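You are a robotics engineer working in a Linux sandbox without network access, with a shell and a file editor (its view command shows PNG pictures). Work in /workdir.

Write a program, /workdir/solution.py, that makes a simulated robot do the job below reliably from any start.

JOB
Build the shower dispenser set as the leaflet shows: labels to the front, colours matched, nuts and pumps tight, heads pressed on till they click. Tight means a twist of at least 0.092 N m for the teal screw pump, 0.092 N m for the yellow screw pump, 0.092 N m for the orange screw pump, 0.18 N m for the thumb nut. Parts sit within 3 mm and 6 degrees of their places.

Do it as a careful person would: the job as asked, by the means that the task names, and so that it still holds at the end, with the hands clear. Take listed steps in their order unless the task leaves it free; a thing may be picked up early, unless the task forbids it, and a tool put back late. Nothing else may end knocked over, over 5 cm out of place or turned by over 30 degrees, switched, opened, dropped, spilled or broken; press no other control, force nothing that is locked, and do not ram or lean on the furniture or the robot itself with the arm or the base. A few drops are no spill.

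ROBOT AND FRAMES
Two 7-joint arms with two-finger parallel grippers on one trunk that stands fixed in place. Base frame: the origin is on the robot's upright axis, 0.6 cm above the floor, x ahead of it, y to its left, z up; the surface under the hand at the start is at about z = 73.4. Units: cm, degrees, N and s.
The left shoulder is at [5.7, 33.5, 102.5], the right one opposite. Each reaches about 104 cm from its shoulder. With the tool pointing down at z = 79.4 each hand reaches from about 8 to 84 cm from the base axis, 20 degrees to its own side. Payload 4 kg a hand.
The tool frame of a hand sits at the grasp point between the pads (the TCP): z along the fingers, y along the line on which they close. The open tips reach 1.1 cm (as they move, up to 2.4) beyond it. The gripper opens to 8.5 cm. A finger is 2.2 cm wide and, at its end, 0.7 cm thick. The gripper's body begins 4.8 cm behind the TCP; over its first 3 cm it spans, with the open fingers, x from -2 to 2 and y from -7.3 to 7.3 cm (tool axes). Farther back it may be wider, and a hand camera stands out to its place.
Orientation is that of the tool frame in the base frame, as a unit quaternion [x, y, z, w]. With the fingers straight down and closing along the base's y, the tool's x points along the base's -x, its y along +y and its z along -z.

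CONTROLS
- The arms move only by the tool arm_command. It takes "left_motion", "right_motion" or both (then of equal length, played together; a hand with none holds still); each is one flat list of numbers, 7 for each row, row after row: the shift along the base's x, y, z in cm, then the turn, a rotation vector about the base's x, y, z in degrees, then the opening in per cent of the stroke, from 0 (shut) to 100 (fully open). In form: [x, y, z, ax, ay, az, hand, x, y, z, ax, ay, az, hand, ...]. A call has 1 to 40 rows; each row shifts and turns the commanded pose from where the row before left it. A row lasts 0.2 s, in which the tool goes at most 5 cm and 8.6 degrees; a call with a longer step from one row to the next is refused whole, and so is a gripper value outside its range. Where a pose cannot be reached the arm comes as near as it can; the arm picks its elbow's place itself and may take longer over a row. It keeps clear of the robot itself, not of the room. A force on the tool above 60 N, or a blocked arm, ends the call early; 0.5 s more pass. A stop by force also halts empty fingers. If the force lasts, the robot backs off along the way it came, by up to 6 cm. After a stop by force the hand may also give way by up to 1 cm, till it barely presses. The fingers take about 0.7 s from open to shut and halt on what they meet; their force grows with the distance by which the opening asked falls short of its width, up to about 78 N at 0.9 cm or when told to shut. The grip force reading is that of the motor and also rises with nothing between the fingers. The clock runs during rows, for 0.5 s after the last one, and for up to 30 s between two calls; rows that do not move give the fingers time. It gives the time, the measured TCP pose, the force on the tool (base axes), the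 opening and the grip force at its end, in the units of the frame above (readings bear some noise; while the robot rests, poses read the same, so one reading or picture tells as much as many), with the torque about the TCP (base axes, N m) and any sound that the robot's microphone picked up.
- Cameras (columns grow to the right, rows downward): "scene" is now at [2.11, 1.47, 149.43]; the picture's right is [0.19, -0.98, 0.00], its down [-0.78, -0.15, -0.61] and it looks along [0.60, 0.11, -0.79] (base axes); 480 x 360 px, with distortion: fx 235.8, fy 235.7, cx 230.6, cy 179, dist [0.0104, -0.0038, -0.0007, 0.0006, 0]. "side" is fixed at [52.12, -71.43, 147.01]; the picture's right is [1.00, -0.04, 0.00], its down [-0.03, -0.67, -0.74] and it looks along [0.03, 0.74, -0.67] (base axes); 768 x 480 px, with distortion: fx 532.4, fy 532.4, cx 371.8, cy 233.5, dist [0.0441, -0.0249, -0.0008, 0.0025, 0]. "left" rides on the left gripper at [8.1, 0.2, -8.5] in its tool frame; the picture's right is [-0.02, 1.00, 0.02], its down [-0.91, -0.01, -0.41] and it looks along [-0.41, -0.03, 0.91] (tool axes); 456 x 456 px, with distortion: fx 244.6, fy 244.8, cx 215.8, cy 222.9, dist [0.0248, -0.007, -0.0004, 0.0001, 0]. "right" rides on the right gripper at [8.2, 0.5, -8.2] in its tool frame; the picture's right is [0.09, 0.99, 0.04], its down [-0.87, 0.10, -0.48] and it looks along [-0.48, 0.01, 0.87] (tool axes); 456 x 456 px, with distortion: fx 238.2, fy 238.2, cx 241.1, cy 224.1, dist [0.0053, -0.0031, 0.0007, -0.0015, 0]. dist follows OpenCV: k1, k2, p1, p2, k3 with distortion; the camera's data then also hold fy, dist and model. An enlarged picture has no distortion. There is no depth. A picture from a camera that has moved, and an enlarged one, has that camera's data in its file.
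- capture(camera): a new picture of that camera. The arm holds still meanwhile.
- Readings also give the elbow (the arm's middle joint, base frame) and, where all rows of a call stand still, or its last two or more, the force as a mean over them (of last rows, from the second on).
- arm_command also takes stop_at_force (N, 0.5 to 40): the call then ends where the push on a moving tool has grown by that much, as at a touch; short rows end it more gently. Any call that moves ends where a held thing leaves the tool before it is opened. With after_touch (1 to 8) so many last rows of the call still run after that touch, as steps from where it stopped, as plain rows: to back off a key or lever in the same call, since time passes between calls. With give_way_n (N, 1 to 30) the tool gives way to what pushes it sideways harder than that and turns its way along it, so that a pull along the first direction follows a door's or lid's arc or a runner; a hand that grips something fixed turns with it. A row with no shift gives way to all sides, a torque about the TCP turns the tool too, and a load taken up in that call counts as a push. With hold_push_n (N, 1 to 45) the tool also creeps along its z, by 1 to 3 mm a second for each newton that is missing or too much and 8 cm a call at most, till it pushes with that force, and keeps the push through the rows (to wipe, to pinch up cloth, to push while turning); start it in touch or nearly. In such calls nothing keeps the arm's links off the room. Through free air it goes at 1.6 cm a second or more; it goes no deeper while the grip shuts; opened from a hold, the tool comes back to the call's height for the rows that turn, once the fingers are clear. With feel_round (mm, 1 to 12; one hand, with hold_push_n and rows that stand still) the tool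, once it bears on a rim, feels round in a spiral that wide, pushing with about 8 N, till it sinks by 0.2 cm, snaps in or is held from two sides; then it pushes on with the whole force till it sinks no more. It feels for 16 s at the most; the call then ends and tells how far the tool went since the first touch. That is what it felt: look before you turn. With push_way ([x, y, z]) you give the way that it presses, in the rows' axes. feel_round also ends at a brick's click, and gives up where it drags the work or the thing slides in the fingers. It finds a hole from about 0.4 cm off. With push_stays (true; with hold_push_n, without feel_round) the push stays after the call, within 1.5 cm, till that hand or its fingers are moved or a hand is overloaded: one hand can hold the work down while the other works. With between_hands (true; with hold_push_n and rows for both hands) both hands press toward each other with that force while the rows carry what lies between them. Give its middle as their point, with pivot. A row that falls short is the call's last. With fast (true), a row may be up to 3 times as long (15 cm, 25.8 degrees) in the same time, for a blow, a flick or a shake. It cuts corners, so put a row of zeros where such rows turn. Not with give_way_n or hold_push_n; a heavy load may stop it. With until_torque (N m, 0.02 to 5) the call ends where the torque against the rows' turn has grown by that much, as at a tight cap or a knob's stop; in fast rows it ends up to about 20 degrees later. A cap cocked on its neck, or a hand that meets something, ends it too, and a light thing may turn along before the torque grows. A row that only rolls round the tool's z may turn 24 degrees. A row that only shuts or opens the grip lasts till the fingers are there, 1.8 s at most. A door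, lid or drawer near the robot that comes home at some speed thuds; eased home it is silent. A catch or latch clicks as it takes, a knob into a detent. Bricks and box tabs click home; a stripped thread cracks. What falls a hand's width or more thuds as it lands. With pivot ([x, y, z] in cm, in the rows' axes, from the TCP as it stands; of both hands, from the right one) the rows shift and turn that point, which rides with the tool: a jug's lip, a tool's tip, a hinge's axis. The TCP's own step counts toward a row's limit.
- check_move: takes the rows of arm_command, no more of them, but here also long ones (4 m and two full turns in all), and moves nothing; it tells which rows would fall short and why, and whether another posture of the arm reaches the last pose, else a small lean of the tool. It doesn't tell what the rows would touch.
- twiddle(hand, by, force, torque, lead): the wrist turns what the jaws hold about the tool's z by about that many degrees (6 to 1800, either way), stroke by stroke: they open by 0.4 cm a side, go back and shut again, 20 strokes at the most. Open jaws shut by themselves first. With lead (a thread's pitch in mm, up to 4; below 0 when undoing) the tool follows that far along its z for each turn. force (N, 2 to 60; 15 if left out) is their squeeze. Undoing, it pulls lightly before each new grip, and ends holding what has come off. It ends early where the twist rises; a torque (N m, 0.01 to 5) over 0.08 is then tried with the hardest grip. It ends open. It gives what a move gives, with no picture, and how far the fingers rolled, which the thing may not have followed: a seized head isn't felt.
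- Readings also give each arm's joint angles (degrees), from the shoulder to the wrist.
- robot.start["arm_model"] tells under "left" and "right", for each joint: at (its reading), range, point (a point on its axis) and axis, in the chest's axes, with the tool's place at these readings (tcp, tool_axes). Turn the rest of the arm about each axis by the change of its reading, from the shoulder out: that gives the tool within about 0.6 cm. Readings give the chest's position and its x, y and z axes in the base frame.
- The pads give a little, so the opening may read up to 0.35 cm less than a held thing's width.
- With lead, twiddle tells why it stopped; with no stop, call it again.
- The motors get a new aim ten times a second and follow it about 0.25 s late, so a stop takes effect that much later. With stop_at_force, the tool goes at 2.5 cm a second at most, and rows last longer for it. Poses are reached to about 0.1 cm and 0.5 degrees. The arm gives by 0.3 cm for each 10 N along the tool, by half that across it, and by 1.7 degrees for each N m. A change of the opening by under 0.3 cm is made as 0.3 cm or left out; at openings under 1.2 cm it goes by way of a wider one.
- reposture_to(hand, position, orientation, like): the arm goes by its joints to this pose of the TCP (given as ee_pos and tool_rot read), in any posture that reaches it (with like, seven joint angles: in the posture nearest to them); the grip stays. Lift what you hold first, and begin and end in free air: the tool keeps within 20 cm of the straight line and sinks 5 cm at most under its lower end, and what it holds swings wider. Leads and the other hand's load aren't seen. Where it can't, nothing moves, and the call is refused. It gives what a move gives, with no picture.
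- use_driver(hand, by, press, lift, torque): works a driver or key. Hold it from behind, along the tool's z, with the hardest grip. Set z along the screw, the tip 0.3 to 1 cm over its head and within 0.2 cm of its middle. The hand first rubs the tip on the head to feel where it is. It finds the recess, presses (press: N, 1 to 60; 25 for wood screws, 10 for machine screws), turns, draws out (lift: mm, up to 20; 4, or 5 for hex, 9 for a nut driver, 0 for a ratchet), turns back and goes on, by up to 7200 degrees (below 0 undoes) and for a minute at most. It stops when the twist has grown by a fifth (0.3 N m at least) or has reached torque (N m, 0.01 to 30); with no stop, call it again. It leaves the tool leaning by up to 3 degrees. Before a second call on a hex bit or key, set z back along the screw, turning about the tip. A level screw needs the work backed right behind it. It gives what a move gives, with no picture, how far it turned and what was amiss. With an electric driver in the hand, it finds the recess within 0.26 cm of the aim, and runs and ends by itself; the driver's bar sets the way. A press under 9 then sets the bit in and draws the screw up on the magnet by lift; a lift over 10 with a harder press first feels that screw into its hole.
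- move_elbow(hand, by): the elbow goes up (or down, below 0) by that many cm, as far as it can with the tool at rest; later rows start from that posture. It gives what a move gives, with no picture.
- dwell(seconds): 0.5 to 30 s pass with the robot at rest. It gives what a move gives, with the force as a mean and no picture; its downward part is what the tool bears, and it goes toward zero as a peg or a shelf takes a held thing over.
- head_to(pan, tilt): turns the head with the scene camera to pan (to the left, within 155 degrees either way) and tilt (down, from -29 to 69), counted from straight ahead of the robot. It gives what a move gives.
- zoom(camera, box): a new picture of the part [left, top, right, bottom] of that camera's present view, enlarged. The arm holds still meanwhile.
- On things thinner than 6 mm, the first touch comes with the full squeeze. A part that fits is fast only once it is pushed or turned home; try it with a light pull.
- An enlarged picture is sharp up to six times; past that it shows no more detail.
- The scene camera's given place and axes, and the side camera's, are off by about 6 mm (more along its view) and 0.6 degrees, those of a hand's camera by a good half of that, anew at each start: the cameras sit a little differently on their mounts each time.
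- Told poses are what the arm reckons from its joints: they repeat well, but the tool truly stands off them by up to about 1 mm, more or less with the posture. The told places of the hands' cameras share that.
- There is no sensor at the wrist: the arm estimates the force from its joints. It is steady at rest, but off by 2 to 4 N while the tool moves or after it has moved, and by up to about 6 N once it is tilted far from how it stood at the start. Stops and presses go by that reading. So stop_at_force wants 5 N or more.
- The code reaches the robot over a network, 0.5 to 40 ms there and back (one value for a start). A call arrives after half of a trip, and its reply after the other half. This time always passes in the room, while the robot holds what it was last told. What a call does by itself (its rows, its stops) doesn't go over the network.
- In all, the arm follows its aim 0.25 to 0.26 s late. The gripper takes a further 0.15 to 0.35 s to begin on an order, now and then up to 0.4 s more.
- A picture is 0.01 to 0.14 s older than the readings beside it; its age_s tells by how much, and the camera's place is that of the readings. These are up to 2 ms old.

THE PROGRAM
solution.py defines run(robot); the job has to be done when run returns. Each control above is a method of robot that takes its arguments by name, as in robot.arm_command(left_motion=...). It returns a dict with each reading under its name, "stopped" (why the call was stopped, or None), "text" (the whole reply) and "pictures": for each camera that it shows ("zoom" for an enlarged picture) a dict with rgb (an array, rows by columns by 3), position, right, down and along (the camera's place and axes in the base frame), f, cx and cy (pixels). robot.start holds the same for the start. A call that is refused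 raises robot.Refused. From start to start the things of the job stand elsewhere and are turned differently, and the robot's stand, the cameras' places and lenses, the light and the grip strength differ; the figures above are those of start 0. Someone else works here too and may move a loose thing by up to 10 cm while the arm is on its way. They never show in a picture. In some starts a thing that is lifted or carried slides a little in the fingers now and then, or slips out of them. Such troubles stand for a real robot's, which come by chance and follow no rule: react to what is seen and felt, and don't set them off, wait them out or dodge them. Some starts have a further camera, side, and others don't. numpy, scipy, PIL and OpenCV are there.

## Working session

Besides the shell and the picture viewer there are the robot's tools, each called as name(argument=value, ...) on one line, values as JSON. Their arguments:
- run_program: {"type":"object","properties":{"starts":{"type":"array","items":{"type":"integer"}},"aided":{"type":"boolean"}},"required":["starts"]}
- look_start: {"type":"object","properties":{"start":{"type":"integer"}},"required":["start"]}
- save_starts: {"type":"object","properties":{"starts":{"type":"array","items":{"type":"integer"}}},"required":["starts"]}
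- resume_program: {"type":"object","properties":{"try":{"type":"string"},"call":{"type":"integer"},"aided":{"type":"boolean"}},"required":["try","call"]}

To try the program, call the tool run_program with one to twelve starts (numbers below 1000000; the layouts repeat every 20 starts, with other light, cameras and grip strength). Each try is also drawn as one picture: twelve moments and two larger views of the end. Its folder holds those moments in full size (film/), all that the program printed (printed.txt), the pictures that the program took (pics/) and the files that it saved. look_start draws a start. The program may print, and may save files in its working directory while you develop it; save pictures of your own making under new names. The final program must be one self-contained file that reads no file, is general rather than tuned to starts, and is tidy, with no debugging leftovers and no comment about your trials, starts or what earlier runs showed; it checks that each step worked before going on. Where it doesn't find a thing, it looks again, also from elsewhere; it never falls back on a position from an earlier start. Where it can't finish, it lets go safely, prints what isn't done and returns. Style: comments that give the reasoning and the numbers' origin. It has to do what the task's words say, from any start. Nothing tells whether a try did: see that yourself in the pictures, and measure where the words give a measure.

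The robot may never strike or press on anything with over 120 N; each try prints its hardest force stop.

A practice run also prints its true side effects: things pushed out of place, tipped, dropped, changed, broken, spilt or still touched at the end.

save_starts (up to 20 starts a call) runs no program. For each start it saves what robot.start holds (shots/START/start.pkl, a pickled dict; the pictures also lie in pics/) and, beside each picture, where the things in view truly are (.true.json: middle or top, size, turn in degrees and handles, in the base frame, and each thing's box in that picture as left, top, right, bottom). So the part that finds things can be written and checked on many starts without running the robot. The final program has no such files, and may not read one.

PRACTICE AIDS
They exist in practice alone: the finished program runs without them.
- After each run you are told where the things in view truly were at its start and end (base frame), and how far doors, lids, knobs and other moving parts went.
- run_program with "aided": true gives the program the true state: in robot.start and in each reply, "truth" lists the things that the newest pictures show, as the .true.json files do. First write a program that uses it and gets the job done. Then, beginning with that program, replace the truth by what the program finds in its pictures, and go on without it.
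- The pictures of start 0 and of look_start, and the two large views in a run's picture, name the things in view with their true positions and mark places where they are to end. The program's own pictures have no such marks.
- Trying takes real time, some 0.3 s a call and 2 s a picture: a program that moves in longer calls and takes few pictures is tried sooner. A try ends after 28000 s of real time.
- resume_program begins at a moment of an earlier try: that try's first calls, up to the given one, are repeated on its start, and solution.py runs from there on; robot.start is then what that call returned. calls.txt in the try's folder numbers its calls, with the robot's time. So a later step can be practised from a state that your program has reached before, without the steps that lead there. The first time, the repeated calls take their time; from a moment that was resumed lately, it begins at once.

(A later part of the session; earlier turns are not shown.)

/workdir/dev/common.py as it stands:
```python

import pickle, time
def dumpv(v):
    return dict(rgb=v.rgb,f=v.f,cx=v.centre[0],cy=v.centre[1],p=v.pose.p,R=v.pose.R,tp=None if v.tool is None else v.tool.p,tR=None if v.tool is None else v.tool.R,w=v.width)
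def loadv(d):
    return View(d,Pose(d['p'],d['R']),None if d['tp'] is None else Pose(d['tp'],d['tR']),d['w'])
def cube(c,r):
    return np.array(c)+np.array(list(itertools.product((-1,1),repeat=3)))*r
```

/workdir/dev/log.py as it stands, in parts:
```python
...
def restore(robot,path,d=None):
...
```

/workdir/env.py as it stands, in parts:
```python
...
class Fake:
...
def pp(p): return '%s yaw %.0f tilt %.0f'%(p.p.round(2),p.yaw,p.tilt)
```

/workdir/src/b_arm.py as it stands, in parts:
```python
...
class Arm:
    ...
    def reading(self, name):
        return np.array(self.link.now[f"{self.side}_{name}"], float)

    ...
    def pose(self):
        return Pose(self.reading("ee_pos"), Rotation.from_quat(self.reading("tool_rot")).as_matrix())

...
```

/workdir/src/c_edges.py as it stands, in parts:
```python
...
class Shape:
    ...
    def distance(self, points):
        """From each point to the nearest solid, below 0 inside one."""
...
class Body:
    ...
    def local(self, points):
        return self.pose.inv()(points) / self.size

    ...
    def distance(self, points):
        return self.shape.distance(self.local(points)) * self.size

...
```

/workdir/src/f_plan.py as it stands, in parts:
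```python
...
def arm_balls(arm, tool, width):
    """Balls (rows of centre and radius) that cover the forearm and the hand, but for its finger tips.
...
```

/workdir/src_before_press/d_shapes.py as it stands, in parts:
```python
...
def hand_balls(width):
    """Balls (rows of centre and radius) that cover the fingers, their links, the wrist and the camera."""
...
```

```bash
cd /workdir && cat dev/log.py | head -150; cat env.py; cat dev/x1.py
```

```text
np.set_printoptions(precision=2,suppress=True,linewidth=200)
import sys, traceback
_align=align; _N=[0]; _CALLS=[0]
def _draw(v,*bs):
    k=2 if v.rgb.shape[1]<700 else 1
    im=cv2.resize((255*(v.rgb/255.)**0.75).astype(np.uint8),None,fx=k,fy=k,interpolation=cv2.INTER_CUBIC)
    for b in bs:
        if b is None: continue
        _,pix,_,w=b.trace(v)
        for p in pix[w>0]: cv2.circle(im,tuple(int(x) for x in np.round(((p+.5)*k-.5)*16)),10*k,(255,0,0),-1,cv2.LINE_AA,4)
    return im
def align(body,views,doubt,pivot=None,paint=None):
    t=time.process_time(); b,q=_align(body,views,doubt,pivot,paint)
    who=sys._getframe(1).f_code.co_name
    if views[0].tool is None or who=='rated': return b,q
    _N[0]+=1
    print('   fit%03d %s q=%.2f'%(_N[0],who,q),'d',step_between(body.pose,b.pose),'at',b.pose.p,'yaw %.1f size %.3f %.1fs'%(b.pose.yaw,b.size,time.process_time()-t))
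    cv2.imwrite('fit%03d.jpg'%_N[0],np.hstack([_draw(v,b) for v in views[:4]])[...,::-1])
    return b,q
_adj=adjust_cameras
def adjust_cameras(body,cams):
    b,c=_adj(body,cams); print('adjust z %.2f size %.4f'%(b.pose.p[2],b.size),[turn_of(x.R) for x in c]); return b,c
_call=Link.call
VERBOSE=[False]; QUIET=[False]
def _logged(self,name,**a):
    r=_call(self,name,**a); _CALLS[0]+=1
    if name not in('zoom','capture'):
        odd=[l for l in r['text'].split('\n') if not l.startswith(('t:','left_','right_','chest','head pan','left joints allow','right joints allow'))]
        side=a.get('hand') or ('left' if 'left_motion' in a else 'right')
        if (odd and not (QUIET[0] and 'torque' in odd[0] and len(odd)==1)) or VERBOSE[0]: print('   #%d t=%.0f %s'%(_CALLS[0],r.get('t',0),name),{k:v for k,v in a.items() if 'motion' not in k},side[0],r.get(side+'_ee_pos'),'F',r.get(side+'_contact_force'),'M',r.get(side+'_moment'),'w',r.get(side+'_grip_width'),r.get(side+'_gripper_force'),' | '.join(odd).replace("the force on the tool changed by as much as was asked; the commanded pose now lies on the row's line, as far along as the tool got",'force'))
    return r
Link.call=_logged
def spy(cls,name,after):
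    f=getattr(cls,name)
    def g(self,*a,**k):
        r=f(self,*a,**k); after(self,r,*a); return r
    setattr(cls,name,g)
def pp(p): return '%s yaw %.0f tilt %.0f'%(p.p,p.yaw,p.tilt)
_V={}
spy(Lookout,'overview',lambda s,r:(_V.update(over=r),pickle.dump(dumpv(r),open('lastover.pkl','wb'))))
def _survey(s,r):
    _N[0]+=1; v=_V['over']
    cv2.imwrite('fit%03d.jpg'%_N[0],_draw(v,*s.bench.bodies())[...,::-1]); pickle.dump(dumpv(v),open('over%03d.pkl'%_N[0],'wb'))
    print('survey fit%03d'%_N[0],s.order,'missing',[t.name for t in s.bench.things if t.body is None],'doubtful',[t.name for t in s.doubtful])
spy(Lookout,'survey',_survey)
_unw=Arm.unwind
def _u(s,h):
    a=s.reading('joint angles'); _unw(s,h); print('UNWIND',s.side,a,s.reading('joint angles'))
Arm.unwind=_u
spy(Lookout,'locate_lying',lambda s,r,t,views,fallen,*a:print('%s(%d) %.2f'%(t.name,fallen,best_of(r)[1]),end='; '))
spy(Lookout,'recognise',lambda s,r,*a:print('best %.2f'%r[1],end='; '))
spy(Lookout,'tell_colours',lambda s,r,views:_V.update(views=views))
def _inspect(s,r,part,region,seat,least):
    if not any(s.viewpoints(np.r_[region.mean(0)[:2],s.bench.table],[22])): return
    _N[0]+=1; cv2.imwrite('fit%03d.jpg'%_N[0],np.hstack([_draw(v,r) for v in _V['views']])[...,::-1])
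    pickle.dump(([dumpv(v) for v in _V['views']],part.name,region,state(s)),open('insp%03d.pkl'%_N[0],'wb'))
    print('inspect fit%03d'%_N[0],part.name,r and pp(r.pose))
spy(Lookout,'inspect',_inspect)
spy(Bench,'route',lambda s,r,arm,end:arm.load and print('   route',[tuple(int(x) for x in p.p-[0,0,s.table]) for p in [arm.pose]+r]))
spy(Lookout,'label_votes',lambda s,r,part,v:print('   votes',r,[round(float(f),2) for _,_,f in s.faces_shown(part.body,v.pose.p,v.shows)]))
spy(Bench,'plan_move',lambda s,g,part,goals,*a:print('plan',part.name,g.arm.side,'cost %.1f w %.1f lean %.0f'%(g.cost,g.width,180-g.tool.tilt),'' if g.goal in goals else 'RELAY','to',pp(g.goal)))
spy(Bench,'plan_screwing',lambda s,r,part,proud,a:print('screw',r[0].arm.side,r[1],'lean %.0f'%(180-r[0].tool.tilt),'proud %.2f'%proud,'brace %.0f/%.0f,%.0f'%(norm(r[2].way[2].p-r[0].tool.p),180-r[2].way[2].tilt,np.degrees(np.arcsin((r[2].way[1].p-r[2].way[2].p)[2]/0.7)))))
_th=Job.turn_home
def _turn_home(s,part,grasp,*a):
    arm=grasp.arm; sw,gr=arm.swivel,arm.grip; tot=[0]; p0=part.body(part.kind.holds[0].point); ax=grasp.tool.inv()(p0)
    def yaws():
        T=s.link.now.get('truth') or []
        return ''.join('<%.0f>'%t['yaw'] for t in T if 'stand' in t['name'] or (('nut' in t['name'] or 'screw' in t['name']) and norm(np.array(t['centre'][:2])-part.body.pose.p[:2])<1))
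    def swivel(axis,angle,*b,**k):
        r=sw(axis,angle,*b,**k); tot[0]-=r*(angle<0)
        if angle<0: print('%s%.0f'%('%.0f:'%-r if r<-18 else '',100*arm.twist),end=' ')
        return r
    def grip(w):
        t=arm.twist; r=gr(w)
        if w>grasp.width: print('| total %.0f e%.2f'%(tot[0],norm((arm.pose(ax)-p0)[:2])),end='')
        else: print(' tw' if w else ' H',end=' ')
        return r
    arm.swivel,arm.grip=swivel,grip; QUIET[0]=True
    try: _th(s,part,grasp,*a)
    finally: del arm.swivel,arm.grip; QUIET[0]=False
Job.turn_home=_turn_home
spy(Job,'nip_up',lambda s,r,*a:print(' NIP %.2f'%r))
spy(Job,'lower',lambda s,r,arm,k,seat:print('   lower',r,step_between(s.aim(arm,seat),arm.pose),arm.reading('contact_force')))
spy(Job,'press_on',lambda s,r,arm,part,seat:print("   press",r,part.fast,step_between(s.aim(arm,seat),arm.pose),arm.reading('contact_force')))
spy(Job,'sits',lambda s,r,part,place,*a:a or print('check',part.name,r,pp(s.seat_pose(Pose(place)).inv()@part.body.pose)))
def state(job):
    b=job.bench; f=lambda x:None if x is None else (x.pose.p,x.pose.R,x.size)
    return dict(top=b.top,table=b.table,stand=f(b.stand),order=job.order,things={p.name:(f(p.body),p.fast) for p in b.things},doubtful=[t.name for t in job.doubtful],last=job.last_seen,
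      arms=[(a.correction.p,a.correction.R,a.told_mount.p,a.told_mount.R,a.opening,f(a.load),a.source and (a.source.p,a.source.R)) for a in job.arms],calls=_CALLS[0],
      now={k:v for k,v in job.link.now.items() if k!='pictures'})
def save(job,tag):
    pickle.dump(state(job),open(f'state_{tag}.pkl','wb'))
    print('== saved',tag,'call',_CALLS[0],'t',job.link.now['t'])
def restore(robot,path,d=None):
    import os
    d=d or pickle.load(open(path,'rb')); now=dict(robot.start)
    robot.start.update(pickle.load(open(os.path.dirname(path)+'/start.pkl','rb'))); job=Job(robot); job.link.now.update(d['now']); job.link.now.update({k:v for k,v in now.items() if k!='pictures'})
    g=lambda sh,x:None if x is None else Body(sh,Pose(x[0],x[1]),x[2])
    b=job.bench; b.table=d['table']; b.top=d['top']; job.order=d['order']; job.last_seen=d['last']; shape=STAND.shape
    for name,place in job.steps():
        if name not in d['things']: shape=shape.holding(job.things[name].kind.shape,np.array(place)); b.things.remove(job.things[name])
    b.stand=g(shape,d['stand']); job.doubtful={job.things[n] for n in d['doubtful']}
    d['things'].setdefault('rest',(None,0))
    for p in b.things: p.body=g(p.kind.shape,d['things'][p.name][0]); p.fast=bool(d['things'][p.name][1])
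    left=[job.things[n] for n,_ in job.steps() if n in d['things']]
    for a,x in zip(job.arms,d['arms']):
        a.correction=Pose(x[0],x[1]); a.told_mount=Pose(x[2],x[3]); a.opening=x[4]; a.load=None if x[5] is None else g(left[0].kind.shape,x[5]); a.source=x[6] and Pose(*x[6])
    _CALLS[0]=d['calls']
    return job
def quiet():
    sys.stdout=open('log.txt','w',buffering=1)
def say(*a):
    print(*a); print(*a,file=sys.__stderr__)
_inst=Job.install; _SB=[]
def _install(self,part,place):
    try: _inst(self,part,place)
    except Setback as e:
        _SB.append(f'{part.name}: {e}'); print('SETBACK',''.join(traceback.format_tb(e.__traceback__)[-3:]).replace('\n',' ')[:600])
        if isinstance(e,Slip): self.last_seen=e.place
        save(self,'sb%d'%len(_SB)); raise
    save(self,part.name.replace(' ','_'))
Job.install=_install
def finish(job,only=None):
    t0=time.time(); pickle.dump({k:v for k,v in job.link.robot.start.items()},open('start.pkl','wb'))
    try:
        if job.order is None: job.get_ready(); save(job,'ready')
        for name,place in job.steps():
            if job.things[name] in job.bench.things:
                job.persist(job.things[name],place)
                if name==only: break
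        for a in job.arms: job.park(a)
        say('DONE',_SB,'%.0fs'%(time.time()-t0))
    except Exception as e:
        print(traceback.format_exc()); say('FAILED',repr(e),_SB)
import glob,sys
for _f in sorted(glob.glob('/workdir/src/*.py'))+['/workdir/dev/common.py']:
    exec(compile(open(_f).read(),_f,'exec'))
def sheet(ims,out='pics/m.png',cols=4,size=None,labels=None):
    ims=[cv2.resize(i,(size,int(size*i.shape[0]/i.shape[1])),interpolation=cv2.INTER_AREA if size<i.shape[1] else cv2.INTER_CUBIC) if size else i for i in ims]
    w=max(i.shape[1] for i in ims);h=max(i.shape[0] for i in ims)
    W=np.zeros((h*((len(ims)+cols-1)//cols),w*min(cols,len(ims)),3),np.uint8)
    for k,i in enumerate(ims):
        i=np.ascontiguousarray(i).copy(); cv2.putText(i,str(labels[k] if labels else k),(3,14),0,0.5,(255,0,0),1)
        W[k//cols*h:k//cols*h+i.shape[0],k%cols*w:k%cols*w+i.shape[1]]=i
    cv2.imwrite(out,W[...,::-1])
def gam(i,g=0.6): return (255*(i/255.)**g).astype(np.uint8)
np.set_printoptions(precision=3,suppress=True,linewidth=170)
import json,os
def pic(path):
    d=json.load(open(path.replace('.png','.json'))); d['rgb']=cv2.imread(path)[...,::-1].copy(); return d
def over_from(folder,first):
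    ps=[pic(f'{folder}/pics/{k:03d}_zoom.png') for k in range(first,first+6)]
    v=mosaic([View(p,told_pose(p)) for p in ps])
    v.paints=Paints(v.rgb, median_colour([v], lattice(range(45, 80, 2), range(-25, 50, 2), [74.0])))
    return v
def draw(v,*bs,k=None):
    k=k or (2 if v.rgb.shape[1]<700 else 1)
    im=cv2.resize((255*(v.rgb/255.)**0.75).astype(np.uint8),None,fx=k,fy=k,interpolation=cv2.INTER_CUBIC)
    for b in bs:
        if b is None: continue
        _,pix,_,w=b.trace(v)
        for p in pix[w>0]: cv2.circle(im,tuple(int(x) for x in np.round(((p+.5)*k-.5)*16)),10*k,(255,0,0),-1,cv2.LINE_AA,4)
    return im
class Fake:
    class Refused(Exception): pass
    def __init__(self): self.start={}
_CALLS=[0]
_s=open('/workdir/dev/log.py').read(); exec(_s[_s.index('def restore('):_s.index('def quiet')])
def load_insp(run,n):
    path=f'/workdir/runs/{run}/insp{n:03d}.pkl'; vs,name,region,st=pickle.load(open(path,'rb'))
    job=restore(Fake(),path,st); part=job.things[name]; views=[loadv(d) for d in vs]
    for v in views: v.screens=[*job.bench.bodies(part.body),Body(hand_shape(v.width),v.tool)]
    job.tell_colours(views)
    return job,part,views,region,job.seat_pose(Pose(dict(job.steps())[name]))
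def pp(p): return '%s yaw %.0f tilt %.0f'%(p.p.round(2),p.yaw,p.tilt)
def run(robot):
    quiet(); finish(Job(robot))
```

View /workdir/runs/044_start216/fit155.jpg

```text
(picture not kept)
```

```bash
cd /workdir && sed -n '263,300p;332,346p' runs/044_start216/log.txt | cut -c1-260; cat src/d_shapes.py | sed -n '1,140p'
```

```text
plan yellow head left cost 0.2 w 2.1 lean 0  to [53.35  2.79 87.35] yaw 7 tilt 0
   fit151 look q=0.64 d [ 0.13 -0.04  0.    0.    0.   -2.09] at [ 53.41 -15.8   74.62] yaw -84.4 size 0.985 0.2s
   fit152 look q=0.54 d [-0.04  0.01  0.    0.    0.    0.13] at [ 53.38 -15.8   74.62] yaw -84.3 size 0.985 0.1s
   route [(53, -15, 4), (53, -15, 7), (53, -16, 11), (53, 2, 17)]
   #1130 t=1797 arm_command {} l [53.37, -16.16, 84.72] F [-0.9, 0.0, 0.7] M [-0.09, 0.05, -0.11] w 0.6 0.9 stopped in row 7 (left hand): the held thing left the tool; the commanded pose is now the measured one
SETBACK   File "solution.py", line 1725, in cruise     arm.move(*self.bench.route(arm, pose), step=ROW_CM if arm.load is None else 2.0)     ~~~~~~~~^^^^^^^^^^^^^^^^^^^^^^^^^^^^^^^^^^^^^^^^^^^^^^^^^^^^^^^^^^^^^^^^^^^^^^^^   File "solution.py", line 344, in move
== saved sb3 call 1130 t 1796.7
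yellow head: it slipped out of the fingers
   fit153 refit_stand q=0.60 d [ 0.17 -0.61  0.    0.    0.    0.08] at [53.66  0.04 74.62] yaw 6.5 size 0.985 0.9s
yellow head(0) 0.38; yellow head(1) 0.39; survey fit154 ('teal', 'yellow', 'orange') missing [] doubtful ['carton', 'yellow head']
yellow head(1) 0.25; best 0.39; inspect fit155 yellow head [58.73 -6.59 75.84] yaw 131 tilt 90
plan yellow head right cost 16.9 w 1.8 lean 23 RELAY to [ 55.3  -13.45  75.66] yaw -60 tilt 90
   fit156 look q=0.48 d [ 0.02 -0.05  0.    0.   -0.    0.83] at [58.75 -6.64 75.84] yaw 131.6 size 0.985 0.2s
   fit157 look q=0.54 d [-0.03  0.01  0.    0.    0.   -0.2 ] at [58.72 -6.63 75.84] yaw 131.4 size 0.985 0.1s
   #1163 t=1890 arm_command {'stop_at_force': 7.0} r [58.58, -7.68, 78.65] F [-2.1, 0.9, 3.1] M [-0.12, -0.51, -0.06] w 3.8 0.1 stopped in row 7 (right hand): force
   #1164 t=1891 arm_command {'stop_at_force': 7.0} r [58.5, -7.76, 78.66] F [-3.6, -0.2, 2.3] M [-0.21, -0.5, -0.01] w 3.8 0.0 stopped in row 4 (right hand): force
SETBACK   File "solution.py", line 2215, in fetch     self.pick(part, grasp)     ~~~~~~~~~^^^^^^^^^^^^^   File "solution.py", line 2123, in pick     self.take_hold(part, grasp)     ~~~~~~~~~~~~~~^^^^^^^^^^^^^   File "solution.py", line 2111, in take_hold     r
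== saved sb4 call 1164 t 1891.3
yellow head: a finger met something on the way down
UNWIND left [  5.7  49.5 -70.1  81.5  46.5  81.  103.9] [-29.1  22.8  14.1  65.2  -5.3  92.4  41.8]
   fit158 refit_stand q=0.59 d [ 0.15 -0.61  0.    0.    0.    0.12] at [53.64  0.04 74.62] yaw 6.5 size 0.985 0.9s
survey fit159 ('teal', 'yellow', 'orange') missing [] doubtful ['carton', 'yellow head']
yellow head(1) 0.27; best 0.41; inspect fit160 yellow head [58.73 -6.61 75.82] yaw 131 tilt 90
plan yellow head right cost 17.8 w 1.8 lean 23 RELAY to [ 55.3  -13.45  75.66] yaw -60 tilt 90
   fit161 look q=0.48 d [ 0.03 -0.08  0.    0.   -0.    0.92] at [58.77 -6.68 75.82] yaw 131.9 size 0.985 0.2s
   fit162 look q=0.53 d [-0.04  0.07  0.    0.    0.   -0.18] at [58.72 -6.62 75.82] yaw 131.7 size 0.985 0.1s
   #1197 t=1981 arm_command {'stop_at_force': 7.0} r [58.49, -7.69, 78.7] F [-3.3, 0.6, 1.7] M [-0.27, -0.59, 0.11] w 3.8 0.1 stopped in row 7 (right hand): force
   #1198 t=1982 arm_command {'stop_at_force': 7.0} r [58.55, -7.76, 78.63] F [-3.3, 1.5, 1.8] M [-0.25, -0.53, 0.02] w 3.8 0.1 stopped in row 5 (right hand): force
SETBACK   File "solution.py", line 2215, in fetch     self.pick(part, grasp)     ~~~~~~~~~^^^^^^^^^^^^^   File "solution.py", line 2123, in pick     self.take_hold(part, grasp)     ~~~~~~~~~~~~~~^^^^^^^^^^^^^   File "solution.py", line 2111, in take_hold     r
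== saved sb5 call 1198 t 1982.2
yellow head: a finger met something on the way down
UNWIND left [  5.7  48.9 -69.   81.6  45.6  80.1 104.5] [-30.3  22.8  12.3  65.1  -4.8  92.5  41.3]
   fit163 refit_stand q=0.60 d [ 0.16 -0.6   0.    0.    0.    0.12] at [53.65  0.05 74.62] yaw 6.5 size 0.985 1.0s
survey fit164 ('teal', 'yellow', 'orange') missing [] doubtful ['carton', 'yellow head']
yellow head(1) 0.24; best 0.36; inspect fit165 yellow head [58.74 -6.62 75.82] yaw 131 tilt 90
plan yellow head right cost 18.8 w 1.8 lean 23 RELAY to [ 55.3  -13.45  75.66] yaw -60 tilt 90
   fit166 look q=0.48 d [ 0.02 -0.04  0.   -0.    0.    0.84] at [58.76 -6.66 75.82] yaw 131.7 size 0.985 0.2s
   fit167 look q=0.53 d [-0.03  0.02  0.    0.    0.   -0.1 ] at [58.73 -6.64 75.82] yaw 131.6 size 0.985 0.1s
plan yellow head left cost 19.4 w 1.8 lean 1 RELAY to [ 55.3  -13.45  75.66] yaw -60 tilt 90
   fit189 look q=0.55 d [-0.03 -0.05  0.   -0.   -0.   -0.68] at [58.7  -6.64 75.84] yaw 129.6 size 0.985 0.2s
   fit190 look q=0.60 d [ 0.1  -0.    0.    0.    0.   -0.16] at [58.8  -6.65 75.84] yaw 129.4 size 0.985 0.1s
   route [(58, -7, 4), (58, -7, 7), (54, -13, 7), (54, -13, 5)]
   fit191 see_load q=0.59 d [ 0.03 -0.13 -0.03 -0.21  0.07 -0.67] at [-0.16 -0.9  -0.24] yaw 178.3 size 0.985 0.1s
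   fit192 <genexpr> q=0.67 d [ 0.02 -0.   -0.1   0.03 11.11 -0.18] at [-0.13 -0.9  -0.33] yaw 179.1 size 0.985 0.1s
   fit193 <genexpr> q=0.68 d [ 0.02 -0.   -0.09  0.09 15.91 -0.13] at [-0.13 -0.9  -0.32] yaw 179.2 size 0.985 0.1s
plan yellow head left cost 8.0 w 4.2 lean 46  to [ 53.47 -12.08  74.62] yaw 30 tilt 0
   fit194 look q=0.57 d [-0.24  0.48  0.   -0.   -0.    1.32] at [ 55.06 -12.97  75.66] yaw -58.7 size 0.985 0.1s
   fit195 look q=0.52 d [ 0.17 -0.04  0.    0.   -0.   -2.62] at [ 55.23 -13.02  75.66] yaw -61.3 size 0.985 0.1s
   route [(52, -13, 4), (52, -13, 7), (52, -13, 7), (52, -13, 5)]
   fit196 see_load q=0.65 d [-0.05 -0.25  0.08 -0.53  1.4  -0.29] at [-0.81 -1.14 -1.3 ] yaw -175.5 size 0.985 0.1s
   fit197 <genexpr> q=0.71 d [ 0.08  0.05  0.09  1.23 -2.27 -0.03] at [-0.73 -1.09 -1.21] yaw -175.5 size 0.985 0.1s
   fit198 <genexpr> q=0.72 d [ 0.09  0.06  0.11  1.44 -2.29 -0.07] at [-0.73 -1.08 -1.2 ] yaw -175.6 size 0.985 0.1s
plan yellow head left cost 0.2 w 2.1 lean 0  to [53.34  2.8  87.35] yaw 7 tilt 0


# ---------------------------------------------------------------- shapes
#
# The gripper's measures are the stated ones, filled in from what the cameras show of it.

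def pads_shape(width):
    """The edges of both finger pads that the hand's own camera sees, in the tool frame."""
    shape, tip = Shape(), tip_reach(width)
    heel, bend = tip - 3.75, tip - 0.5
    for side in (-1, 1):
        face, seam, back = (side * (width / 2 + depth) for depth in (0, 0.16, 0.665))
        for x, y in ((1.095, seam), (1.095, back), (-1.11, face)):
            shape.line((x, y, heel), (x, y, bend), 20)
        shape.line((-0.6, face, tip), (0.6, face, tip), 10)
        shape.line((0.595, face, bend), (0.595, back, bend), 10, 1, 0.5, (1, 0, 1))
        shape.line((1.095, seam, heel), (1.095, back, heel), 10)
        shape.line((-1.11, face, heel), (-1.11, seam, heel), 3)
    return shape


@functools.cache
def hand_balls(width):
    """Balls (rows of centre and radius) that cover the fingers, their links, the wrist and the camera."""
    tip, half = tip_reach(width), width / 2
    rods = [((0, 0, -11), (0, 0, -14), 4.2), ((0, 0, -17), (0, 0, -31), 5.0),
            ((8.3, 0, -10), (7, 0, -13), 3.0), ((6, -2.5, -18), (6, 2.5, -18), 3.0)]
    for side in (-1, 1):
        rods.append(((0, side * (half + 0.55), tip - 1.4), (0, side * (half + 0.85), tip - 3.6), 0.62))
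        for x in (-0.75, 0, 0.75):
            rods.append(((x, side * (half + 0.33), tip - 0.4), (x, side * (half + 0.33), tip - 3.6), 0.35))
        for x in (-0.8, 0.8):
            knuckle = (x, side * (half + 2.3), tip - 5.2)
            rods += [((x, side * (half + 1), tip - 4.8), knuckle, 0.9), (knuckle, (x, side * 5.8, -8), 0.9)]
    return np.array([[*centre, radius] for a, b, radius in rods
                     for centre in np.linspace(a, b, int(norm(np.subtract(a, b)) / radius / 1.3) + 2)])


def hand_shape(width):
    """What the gripper hides from its camera, in the tool frame."""
    shape, tip = Shape(), tip_reach(width)
    shape.box(3.7, 4.2, -31.0, -7.5)
    for side in (-1, 1):
        shape.box(1.1, 0.34, tip - 3.8, tip, (0, side * (width / 2 + 0.33)))
        shape.box(0.8, 0.75, tip - 3.8, tip - 0.5, (0, side * (width / 2 + 0.75)))
        shape.box(1.9, 1.7, -8.0, tip - 3.8, (0, side * (width / 2 + 1.7)))
    return shape


# The parts' measures (cm) were taken from close pictures of a set whose stand is 25.14 cm long.
# Sets differ by one common factor, which is fitted on the stand. Each frame has its origin in
# the middle of the part's foot, and the front toward -y.
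PLATE = 0.98                        # top of the stand's plate: floor of the pockets and of the dish's frame
DISH_Y, ROW_Y = -2.906, 2.81        # middle lines of the dish, and of the pockets and posts
PITCH, POST_X = 6.19, 11.026        # from the middle pocket to the outer ones, and to the posts
DISH_FLOOR = 0.38
BAR_SEAT, BAR_THICK, STUD_TOP = 9.96, 0.5, 11.5
NECK_TOP = 10.81
RACK_TOP, REST_TOP = 9.87, 1.4      # where the pumps hang and the bar lies, as they are laid out
STEM_TOP, TUBE = 3.29, 8.5          # above and below a pump's origin, which is at the foot of its collar
PUMP_SEAT, HEAD_SEAT = 10.53, 12.92


def walls(shape, half_x, half_y, thick, top, at=(0, 0)):
    """Four walls round a hollow with these inner half sides."""
    for side in (-1, 1):
        shape.box(half_x + thick, thick / 2, 0, top, (at[0], at[1] + side * (half_y + thick / 2)))
        shape.box(thick / 2, half_y + thick, 0, top, (at[0] + side * (half_x + thick / 2), at[1]))


def lattice(xs, ys, zs):
    return np.array(list(itertools.product(xs, ys, zs)), float)


def stand_shape():
    """A plate with the dish's frame, three pockets, and two posts with studs.

    The floor is as dark as the stand, which is told from it by the bare table all round.
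    """
    shape = Shape(lattice((-11.7, -10, 10, 11.7), (-5, -3, -1, 1, 5), [PLATE]),
                  np.vstack([lattice((-15.5, 15.5), (-5, 0, 5), [0]), lattice((-12, -6, 0, 6, 12), (-9, 9), [0])]))
    shape.frame(12.57, 5.894, PLATE, (40, 24), rounding=0.19)
    shape.frame(12.57, 5.894, 0, (20, 12), rounding=0.19, facing=-1, weight=0.5)
    shape.box(12.47, 5.8, 0.05, PLATE - 0.04)
    shape.frame(8.8, 2.205, 1.17, (20, 8), (0, DISH_Y), 0.4)
    shape.frame(9.08, 2.485, 1.35, (20, 8), (0, DISH_Y), 0.4)
    walls(shape, 8.8, 2.205, 0.28, 1.17, (0, DISH_Y))
    for x in (-PITCH, 0, PITCH):
        shape.frame(2.576, 2.576, 3.49, (8, 8), (x, ROW_Y), 0.6)
        shape.frame(2.278, 2.278, 3.336, (8, 8), (x, ROW_Y), 0.4)
        walls(shape, 2.278, 2.278, 0.298, 3.336, (x, ROW_Y))
    for x in (-POST_X, POST_X):
        shape.drum(0.573, PLATE, BAR_SEAT, 20, (x, ROW_Y))
        shape.ring(0.573, BAR_SEAT, 16, (x, ROW_Y))
        shape.drum(0.293, BAR_SEAT, STUD_TOP - 0.1, 6, (x, ROW_Y))
        shape.ring(0.19, STUD_TOP, 8, (x, ROW_Y))
    return shape


def dish_shape():
    shape = Shape(lattice(np.linspace(-8, 8, 9), (-1.4, 0, 1.4), [0.9]), lattice((-8, -4, 0, 4, 8), (-5, 5), [0]))
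    shape.frame(8.703, 2.131, 1.37, (40, 16))
    shape.frame(8.41, 1.835, 1.27, (40, 16), weight=0.7)
    shape.frame(8.675, 2.1, 0.03, (30, 12), weight=0.5)
    shape.frame(8.41, 1.835, DISH_FLOOR, (30, 12), weight=0.4)
    walls(shape, 8.41, 1.835, 0.28, 1.27)
    shape.box(8.41, 1.835, 0, DISH_FLOOR)
    return shape


def grid_shape():
    """Three slats on two battens."""
    shape = Shape(lattice(np.linspace(-7.8, 7.8, 9), (-1.248, 0, 1.248), [1.3]))
    for y in (-1.248, 0, 1.248):
        shape.frame(8.26, 0.47, 1.33, (20, 8), (0, y))
        shape.frame(8.26, 0.47, 0.42, (14, 4), (0, y), 0.4)
        shape.box(8.26, 0.47, 0.42, 1.33, (0, y))
    for x in (-6.73, 6.73):
        shape.frame(0.56, 1.77, 0.02, (4, 8), (x, 0), 0.5)
        shape.box(0.56, 1.77, 0, 0.42, (x, 0))
        for y in (-0.624, 0.624):       # the battens as they show between the slats
            shape.frame(0.56, 0.06, 0.42, (0, 6), (x, y))
    return shape


def bar_shape():
    """A flat strip with three holes for the necks and two for the studs."""
    shape = Shape(lattice((-11.8, -9.5, -8.3, -3.1, 3.1, 8.3, 9.5, 11.8), (-1.3, 0, 1.3), [BAR_THICK]),
                  lattice((-12, -6, 0, 6, 12), (-4.5, 4.5), [0]))
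    shape.frame(12.266, 1.92, BAR_THICK, (50, 14))
    shape.frame(12.266, 1.92, 0, (40, 10), weight=0.5)
    shape.box(12.266, 1.92, 0, BAR_THICK)
    for x in (-PITCH, 0, PITCH):
        shape.ring(1.252, BAR_THICK, 30, (x, 0))
    for x in (-POST_X, POST_X):
        shape.ring(0.358, BAR_THICK, 16, (x, 0))
    return shape


def flask_shape():
```

```bash
cd /workdir && cat > t42.py <<'EOF'
from env import *
for n in (4,5,6):
    job=restore(Fake(),f'/workdir/runs/044_start216/state_sb{n}.pkl')
    b=job.bench; arm=job.arms[1]
    print(n,pp(arm.pose),arm.pose.R.round(2).tolist(),arm.width,arm.reading('elbow'),arm.reading('joint angles'))
    balls=hand_balls(round(arm.width,1)); c=arm.pose(balls[:,:3])
    names=[('stand',b.stand)]+[(t.name,t.body) for t in b.things if t.body is not None]
    for name,body in names:
        g=body.distance(c)-balls[:,3]; k=g.argmin()
        if g[k]<6: print('  ',name,'gap %.2f'%g[k],'ball',balls[k],'at',c[k],'local',body.local(c[k]))
    fb=arm_balls(arm,arm.pose,arm.width)[-6:]
    for name,body in names:
        g=body.distance(fb[:,:3])-fb[:,3]; print('   fore',name,g.min().round(1),end=';')
    print()
    print('  other',pp(job.arms[0].pose))
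    print('  ',[(n,pp(x.pose)) for n,x in names])
EOF
python t42.py; sed -n 1158,1168p runs/044_start216/calls.txt | cut -c1-300; ls runs/044_start216/film; cat src/e_find.py
```

```text
4 [58.5  -7.76 78.66] yaw 133 tilt 158 [[-0.63, 0.73, -0.25], [0.68, 0.68, 0.28], [0.38, 0.01, -0.92]] 3.8 [ 42.   -27.87 123.59] [  9.   60.1 -13.8  63.1  -9.1  67.5 120. ]
   stand gap 0.61 ball [0.75  2.23  1.894 0.35 ] at [59.185 -5.2   77.21 ] local [ 4.976 -5.918  2.625]
   rack gap 0.97 ball [-0.8    5.48  -6.981  0.9  ] at [64.806 -6.573 84.843] local [ 9.058  3.926 10.371]
   yellow head gap 0.97 ball [-0.75   2.23   1.894  0.35 ] at [60.128 -6.217 76.638] local [-0.942  0.434 -1.342]
   fore stand 21.8;   fore leaflet 19.2;   fore carton 51.6;   fore rack 16.4;   fore yellow head 26.3;   fore orange head 27.5;   fore rest 43.8;
  other [ 43.9   62.06 104.01] yaw 0 tilt 180
   [('stand', '[53.66  0.04 74.62] yaw 6 tilt 0'), ('leaflet', '[73.63 13.05 74.62] yaw -86 tilt 59'), ('carton', '[99.37 31.23 78.37] yaw 26 tilt 90'), ('rack', '[ 63.87 -16.26  74.62] yaw 61 tilt 0'), ('yellow head', '[58.72 -6.63 75.84] yaw 131 tilt 90'), ('orange head', '[ 55.56 -27.44  74.62] yaw -16 tilt 0'), ('rest', '[50.13 27.97 74.62] yaw 58 tilt 0')]
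5 [58.55 -7.76 78.63] yaw 133 tilt 158 [[-0.63, 0.74, -0.26], [0.68, 0.68, 0.28], [0.38, 0.0, -0.92]] 3.8 [ 42.19 -28.2  123.4 ] [  8.4  60.3 -15.4  62.9  -7.3  67.5 118.6]
   stand gap 0.61 ball [0.75  2.23  1.894 0.35 ] at [59.237 -5.207 77.169] local [ 5.036 -5.94   2.583]
   rack gap 1.03 ball [-0.8    5.48  -6.981  0.9  ] at [64.872 -6.561 84.795] local [ 9.169  4.007 10.323]
   yellow head gap 0.98 ball [ 0.    -2.23   1.894  0.35 ] at [56.424 -8.736 76.873] local [-1.04  -0.302  3.166]
   fore stand 21.7;   fore leaflet 19.1;   fore carton 51.5;   fore rack 16.4;   fore yellow head 26.3;   fore orange head 27.6;   fore rest 43.7;
  other [ 43.98  62.05 103.95] yaw 0 tilt 180
   [('stand', '[53.64  0.04 74.62] yaw 7 tilt 0'), ('leaflet', '[73.61 13.07 74.62] yaw -86 tilt 59'), ('carton', '[99.3  31.25 78.37] yaw 26 tilt 90'), ('rack', '[ 63.96 -16.38  74.62] yaw 61 tilt 0'), ('yellow head', '[58.72 -6.62 75.82] yaw 132 tilt 90'), ('orange head', '[ 55.57 -27.44  74.62] yaw -16 tilt 0'), ('rest', '[50.13 27.97 74.62] yaw 58 tilt 0')]
6 [58.49 -7.74 78.64] yaw 133 tilt 158 [[-0.64, 0.73, -0.25], [0.67, 0.68, 0.28], [0.38, 0.01, -0.93]] 3.8 [ 42.2  -28.79 123.5 ] [  7.5  60.3 -17.4  63.6  -5.6  66.5 118.2]
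   stand gap 0.60 ball [0.75  2.23  1.894 0.35 ] at [59.173 -5.177 77.195] local [ 4.97  -5.912  2.609]
   rack gap 1.29 ball [  0.    0.  -11.    4.2] at [ 61.214 -10.848  88.834] local [ 3.438  5.308 14.422]
   yellow head gap 0.97 ball [-0.75  -2.23   1.894  0.35 ] at [56.868 -9.232 76.574] local [-0.924  0.411  3.17 ]
   fore stand 21.7;   fore leaflet 19.4;   fore carton 51.7;   fore rack 16.5;   fore yellow head 26.3;   fore orange head 27.6;   fore rest 43.7;
  other [ 43.97  62.03 103.97] yaw -0 tilt 180
   [('stand', '[53.65  0.05 74.62] yaw 7 tilt 0'), ('leaflet', '[73.62 13.08 74.62] yaw -86 tilt 59'), ('carton', '[99.33 31.27 78.37] yaw 26 tilt 90'), ('rack', '[ 64.14 -16.35  74.62] yaw 61 tilt 0'), ('yellow head', '[58.73 -6.64 75.82] yaw 132 tilt 90'), ('orange head', '[ 55.57 -27.43  74.62] yaw -16 tilt 0'), ('rest', '[50.13 27.97 74.62] yaw 58 tilt 0')]
1158 1884.0 s zoom
1159 1885.7 s arm_command
1160 1885.7 s zoom
1161 1887.2 s arm_command
1162 1888.0 s arm_command
1163 1890.0 s arm_command
1164 1891.3 s arm_command
1165 1892.7 s arm_command
1166 1894.4 s arm_command
1167 1899.9 s arm_command
1168 1900.9 s head_to
00_0s.png
01_68s.png
02_166s.png
03_269s.png
04_416s.png
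05_646s.png
06_992s.png
07_1227s.png
08_1511s.png
09_1884s.png
10_2317s.png
11_2708s.png


# ---------------------------------------------------------------- finding things

TABLE_RGB = np.array([0.76, 0.72, 0.61])        # the table's beige in white light
# Lowest and highest hue, saturation and value, once the picture is scaled to give the table that colour.
# The ranges take in both lit and shaded faces; where they overlap, the shapes tell the things apart.
PAINTS = {
    "teal": ((140, 0.24, 0.2), (215, 2, 2)),
    "yellow": ((44, 0.36, 0.35), (85, 2, 2)),
    "orange": ((5, 0.47, 0.4), (42, 2, 2)),
    "brass": ((25, 0.4, 0.25), (60, 2, 2)),
    "wood": ((28, 0.29, 0.45), (56, 0.57, 2)),
    "purple": ((235, 0.15, 0.1), (335, 2, 2)),
    "black": ((-99, -1, 0.08), (999, 0.3, 0.46)),
    "grey": ((-99, -1, 0.5), (999, 0.17, 2)),
    "white": ((-99, -1, 0.68), (999, 0.15, 2)),
}
PAINT_BLEND = (12, 0.06, 0.12)      # the widths over which a paint fades out at those limits


class Paints:
    """The colours in a picture. Every camera has its own cast, so they are judged against that of the bare table."""

    def __init__(self, rgb, table_rgb):
        self.rgb, self.gain = rgb, np.float32(TABLE_RGB / np.maximum(table_rgb, 1))

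    @functools.lru_cache(1)
    def hsv(self):
        return cv2.cvtColor(cv2.GaussianBlur(self.rgb * self.gain, (0, 0), 1.0), cv2.COLOR_RGB2HSV)

    @functools.lru_cache(3)
    def __getitem__(self, paint):
        """A map of how much each pixel looks like the paint (0 to 1)."""
        likeness = 1
        for channel, low, high, blend in zip(np.moveaxis(self.hsv(), 2, 0), *PAINTS[paint], PAINT_BLEND):
            likeness *= np.clip(np.minimum(channel - low, high - channel) / blend + 0.5, 0, 1)
        return likeness

    def tint(self, pixels):
        """The median colour at these pixels, as a vector: its direction is the hue, its length the saturation."""
        columns, rows = pixels.astype(int).T
        return np.median([saturation * heading(hue) for hue, saturation, _ in self.hsv()[rows, columns]], 0)


def median_colour(views, points):
    return np.median(np.vstack([sample(view.rgb, view.project(points))[view.shows(points)] for view in views]), 0)


def painted(view, paint, points):
    """How much the view shows the paint at each of these points; 0 where it doesn't show the point."""
    return sample(view.paints[paint], view.project(points)) * view.shows(points)


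def scored(body, views, paint):
    """The body and its score: the share of its edges found, less if it lacks its paint or is mostly hidden."""
    weights = [(body.trace(view)[3], body.shape.outline(body.local(view.pose.p))[2]) for view in views]
    seen, whole = np.sum(weights, 2).T
    shares = np.array([polish(body, [view], np.zeros(7), body.pose.p, np.zeros(7))[1] for view in views])
    # A false fit may lie on other things' edges in some views, but not in all: the harmonic mean heeds the worst.
    share = 1 / np.average(1 / (shares + 0.02), weights=seen * (shares > 0) + 1e-6) - 0.02
    colour = max(painted(view, paint, body(body.shape.core)).mean() for view in views)
    return body, share * np.sqrt(colour) * min(1, 1.6 * seen.sum() / max(whole.sum(), 1))


def rated(body, views, doubt, paint):
    """The body fitted to the views, and its score."""
    return scored(align(body, views, doubt, paint=paint)[0], views, paint)


def likeliest(guesses, count, period):
    """The best few of these pairs of score and pose, none of them close to a better one."""
    poses = []
    for score, pose in sorted(guesses, key=lambda guess: -guess[0]):
        if len(poses) == count or score < 0.3:
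            break
        if all(norm(pose.p - other.p) > 3 or angle_between(pose, other, period) > 25 for other in poses):
            poses.append(pose)
    return poses


def level_guesses(body, span, paint, views, feet):
    """Scores and poses of the body, turned by up to `span` and set on these places, wherever its paint shows.

    `feet` gives the places for a spacing.
    """
    radius = norm((body.corners - body.middle)[:, :2]).max()
    step = np.clip(radius / 10, 0.4, 2.0)
    yaws = np.arange(0, span or 1, np.degrees(1.5 * step / radius))     # each moves its far end by little over a step
    spots = feet(step) + (body.middle[2] - body.foot) * UP
    # Its upper parts may hide its middle, so the paint only has to be near.
    reach = 1 + int(2 * step + (body.corners[:, 2].max() - body.middle[2]) / 2)
    nearby = [cv2.dilate(view.paints[paint], np.ones((9, 9), np.uint8), iterations=reach) for view in views]
    spots = spots[np.any([sample(near, view.project(spots)) > 0.5 for near, view in zip(nearby, views)], 0)]
    shown = np.array([view.shows(spots) for view in views])
    tiles = np.round(spots[:, :2] / 20) @ [1, 1000]      # within 20 cm a thing looks much the same
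    for tile, yaw in itertools.product(np.unique(tiles[shown.any(0)]), yaws):
        chosen = (tiles == tile) & shown.any(0)
        places = spots[chosen]
        pose = body.pose.turned(yaw * UP, body.middle).moved(places.mean(0) - body.middle)
        changes = np.pad(places - places.mean(0), ((0, 0), (0, 4)))
        scores = np.average([match(body.at(pose), view.behind([]), changes, pose.p, 0.6 * step, paint, most=80)
                             for view in views], 0, shown[:, chosen])
        for k in np.argsort(-scores)[:40]:
            yield scores[k], pose.moved(changes[k, :3])


def painted_spots(paint, views, cells, free):
    """The middle of the largest lump of free cells that the views agree to have this paint, if there is one."""
    shown = sum(view.shows(cells) for view in views)
    coloured = sum(painted(view, paint, cells) > 0.4 for view in views)
    lumps, count = ndimage.label((coloured == shown) & (shown > 1) & free)
    return [cells[lumps == 1 + np.bincount(lumps.ravel())[1:].argmax()].mean(0)] if count else []


def tumbled_guesses(body, lies, paint, views, middle):
    """Scores and poses of the body about this middle: in its usual lies, and turned any way."""
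    turns = [turn(yaw * UP) @ turn(lie) for lie in ((0, 0, 0), *lies) for yaw in range(0, 360, 12)]
    changes = np.random.default_rng(0).uniform(-1, 1, (80, 7)) * [1.2, 1.2, 2, 0, 0, 0, 0]
    blur = 0.08 * norm(body.corners - body.middle).max()
    for R in [*turns, *Rotation.random(400, 0).as_matrix()]:
        guess = body.at(Pose(middle - body.at(Pose(R=R)).middle, R))
        scores = np.mean([match(guess, view.behind([]), changes, middle, blur, paint, most=60) for view in views], 0)
        yield scores.max(), guess.pose.moved(changes[scores.argmax(), :3])
```

```bash
cd /workdir && sed -n '140,246p' src/d_shapes.py && python - <<'EOF'
import cv2
a=cv2.imread('runs/044_start216/fit154.jpg'); b=cv2.imread('runs/044_start216/fit169.jpg'); print(a.shape)
h,w=a.shape[:2]
import numpy as np
cv2.imwrite('pics/m.png',np.hstack([cv2.resize(x[int(.25*h):int(.75*h),int(.45*w):int(.85*w)],None,fx=1.5,fy=1.5) for x in (a,b)]))
EOF
```

```text
def flask_shape():
    """A square body with rounded edges, and a neck."""
    shape = Shape(np.vstack([lattice((-1.3, 0, 1.3), (-1.3, 0, 1.3), [8.8]), lattice((-1.3, 1.3), (-1.3, 1.3), [1])]))
    half, rounding, shoulder = 2.21, 0.66, 8.98
    flat = half - rounding
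    shape.frame(half, half, shoulder, (12, 12), rounding=rounding)
    shape.frame(half, half, 0, (8, 8), rounding=rounding, facing=-1, weight=0.4)
    for x, y in itertools.product((-flat, flat), repeat=2):
        shape.line((x, y, rounding), (x, y, shoulder - rounding), 20, 1, rounding, (x, y, 0))
    shape.box(half, flat, rounding, shoulder - rounding)
    shape.box(flat, half, rounding, shoulder - rounding)
    shape.box(flat, flat, 0, shoulder)
    shape.drum(1.165, shoulder, NECK_TOP, 8)
    shape.ring(1.128, NECK_TOP, 24)
    shape.ring(0.912, NECK_TOP, 24)
    return shape


def nut_shape():
    shape = Shape(lattice((-0.55, 0.55), (-0.55, 0.55), (0.3, 1.1)))
    shape.drum(1.18, 0, 1.16, 6)
    for z, weight in ((1.16, 1.0), (0, 0.5)):
        shape.ring(1.2, z, 48, weight=weight)
        shape.ring(0.396, z, 24, weight=weight)
    return shape


def pump_shape():
    """A collar, with the stem above it and the dip tube below."""
    shape = Shape(np.vstack([lattice((-0.88, 0.88), (-0.88, 0.88), [0.5]), lattice((-0.7, 0.7), (-0.7, 0.7), [1.5])]))
    shape.drum(1.43, 0, 1.54, 8)
    shape.drum(1.252, 1.54, 1.74, 0)
    shape.ring(1.43, 0, 48, weight=0.6)
    shape.ring(1.43, 1.54, 48)
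    shape.ring(1.252, 1.74, 48, weight=0.4)
    shape.drum(0.39, 1.74, STEM_TOP - 0.1, 10)
    shape.ring(0.39, 1.74, 16)
    shape.ring(0.39, STEM_TOP - 0.1, 16, weight=0.6)
    shape.drum(0.55, -1.6, 0, 4, weight=0.6)
    shape.drum(0.22, -TUBE, -2.0, 14, weight=0.6)
    shape.ring(0.22, -TUBE, 4, weight=0.4)
    return shape


def head_shape():
    """A cap with a spout."""
    shape = Shape(np.vstack([lattice((-0.55, 0.55), (-0.55, 0.55), (0.4, 1.6)),
                             lattice([0], (-1.7, -2.3, -2.9), [1.4])]))
    shape.drum(1.053, 0, 1.70, 8)
    shape.drum(0.917, 1.70, 1.83, 0)
    shape.ring(1.053, 0, 40, weight=0.5)
    shape.ring(0.53, 0, 16, weight=0.5)
    shape.ring(1.053, 1.70, 40, weight=0.5)
    shape.ring(0.917, 1.83, 40)
    for x, z in itertools.product((-1, 1), repeat=2):
        shape.line((0.238 * x, -1.2, 1.37 + 0.153 * z), (0.238 * x, -3.15, 1.37 + 0.153 * z), 14, 1, 0.12, (x, 0, z))
    for z in (-1, 1):
        shape.line((-0.238, -3.15, 1.37 + 0.153 * z), (0.238, -3.15, 1.37 + 0.153 * z), 5, 1, 0.12, (0, -1, z))
    shape.box(0.33, 1.11, 1.125, 1.615, (0, -2.11))
    return shape


def rack_shape():
    """The wooden rack in which the pumps hang: a foot, two cheeks and a shelf."""
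    shape = Shape(lattice((-8.5, -3.1, 3.1, 8.5), (-1.5, 0, 1.5), [RACK_TOP]))
    for half_y, foot, top in ((3.33, 0, 0.97), (2.1, 9.16, RACK_TOP)):
        shape.frame(9.19, half_y, top, (30, 10))
        shape.frame(9.19, half_y, foot, (20, 6), weight=0.5)
        shape.box(9.19, half_y, foot, top)
    for x in (-1, 1):
        shape.box(0.49, 2.1, 0, RACK_TOP, (8.7 * x, 0))
        for y in (-2.1, 2.1):
            shape.line((9.19 * x, y, 1), (9.19 * x, y, 9.2), 12)
            shape.line((8.21 * x, y, 1), (8.21 * x, y, 9.2), 12)
    return shape


def rest_shape():
    """The wooden rest on which the lock bar is laid out."""
    shape = Shape(lattice((-8.9, 8.9), (-2.3, 0, 2.3), [REST_TOP]))
    for x in (-8.9, 8.9):
        shape.frame(0.6, 2.97, REST_TOP, (6, 20), (x, 0))
        shape.box(0.6, 2.97, 0, REST_TOP, (x, 0))
    shape.frame(8.3, 0.75, 0.42, (30, 0))
    shape.box(8.3, 0.75, 0, 0.42)
    return shape


def leaflet_shape():
    """The board lies in the x-y plane, its lower edge along x."""
    shape = Shape(np.vstack([lattice((-17, -2, 18), (2, 5, 8), [0]), lattice((-13.5, -4.5, 4.5), [23.5], [0])]))
    shape.frame(19.72, 14.1, 0, (40, 30), (0, 14.1))
    shape.frame(6.8, 3.15, 0, (24, 12), (9.5, 4.3))        # the dark view from above
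    shape.box(19.72, 14.1, -4, 0, (0, 14.1))
    return shape


def carton_shape():
    """The carton of refill pouches: purple, but for a label over the lower part of its front."""
    shape = Shape(lattice((-5, -2.5, 0, 2.5, 5), (-3, 0, 2.5), [14.5]))
    for z, weight in ((0, 0.5), (15.6, 1.0)):
        shape.frame(6.63, 3.75, z, (14, 10), weight=weight)
    for x, y in itertools.product((-6.63, 6.63), (-3.75, 3.75)):
        shape.line((x, y, 0), (x, y, 15.6), 14)
    shape.line((-6.63, -3.75, 12.5), (6.63, -3.75, 12.5), 14)
    shape.box(6.63, 3.75, 0, 15.6)
    return shape
(695, 1364, 3)
```

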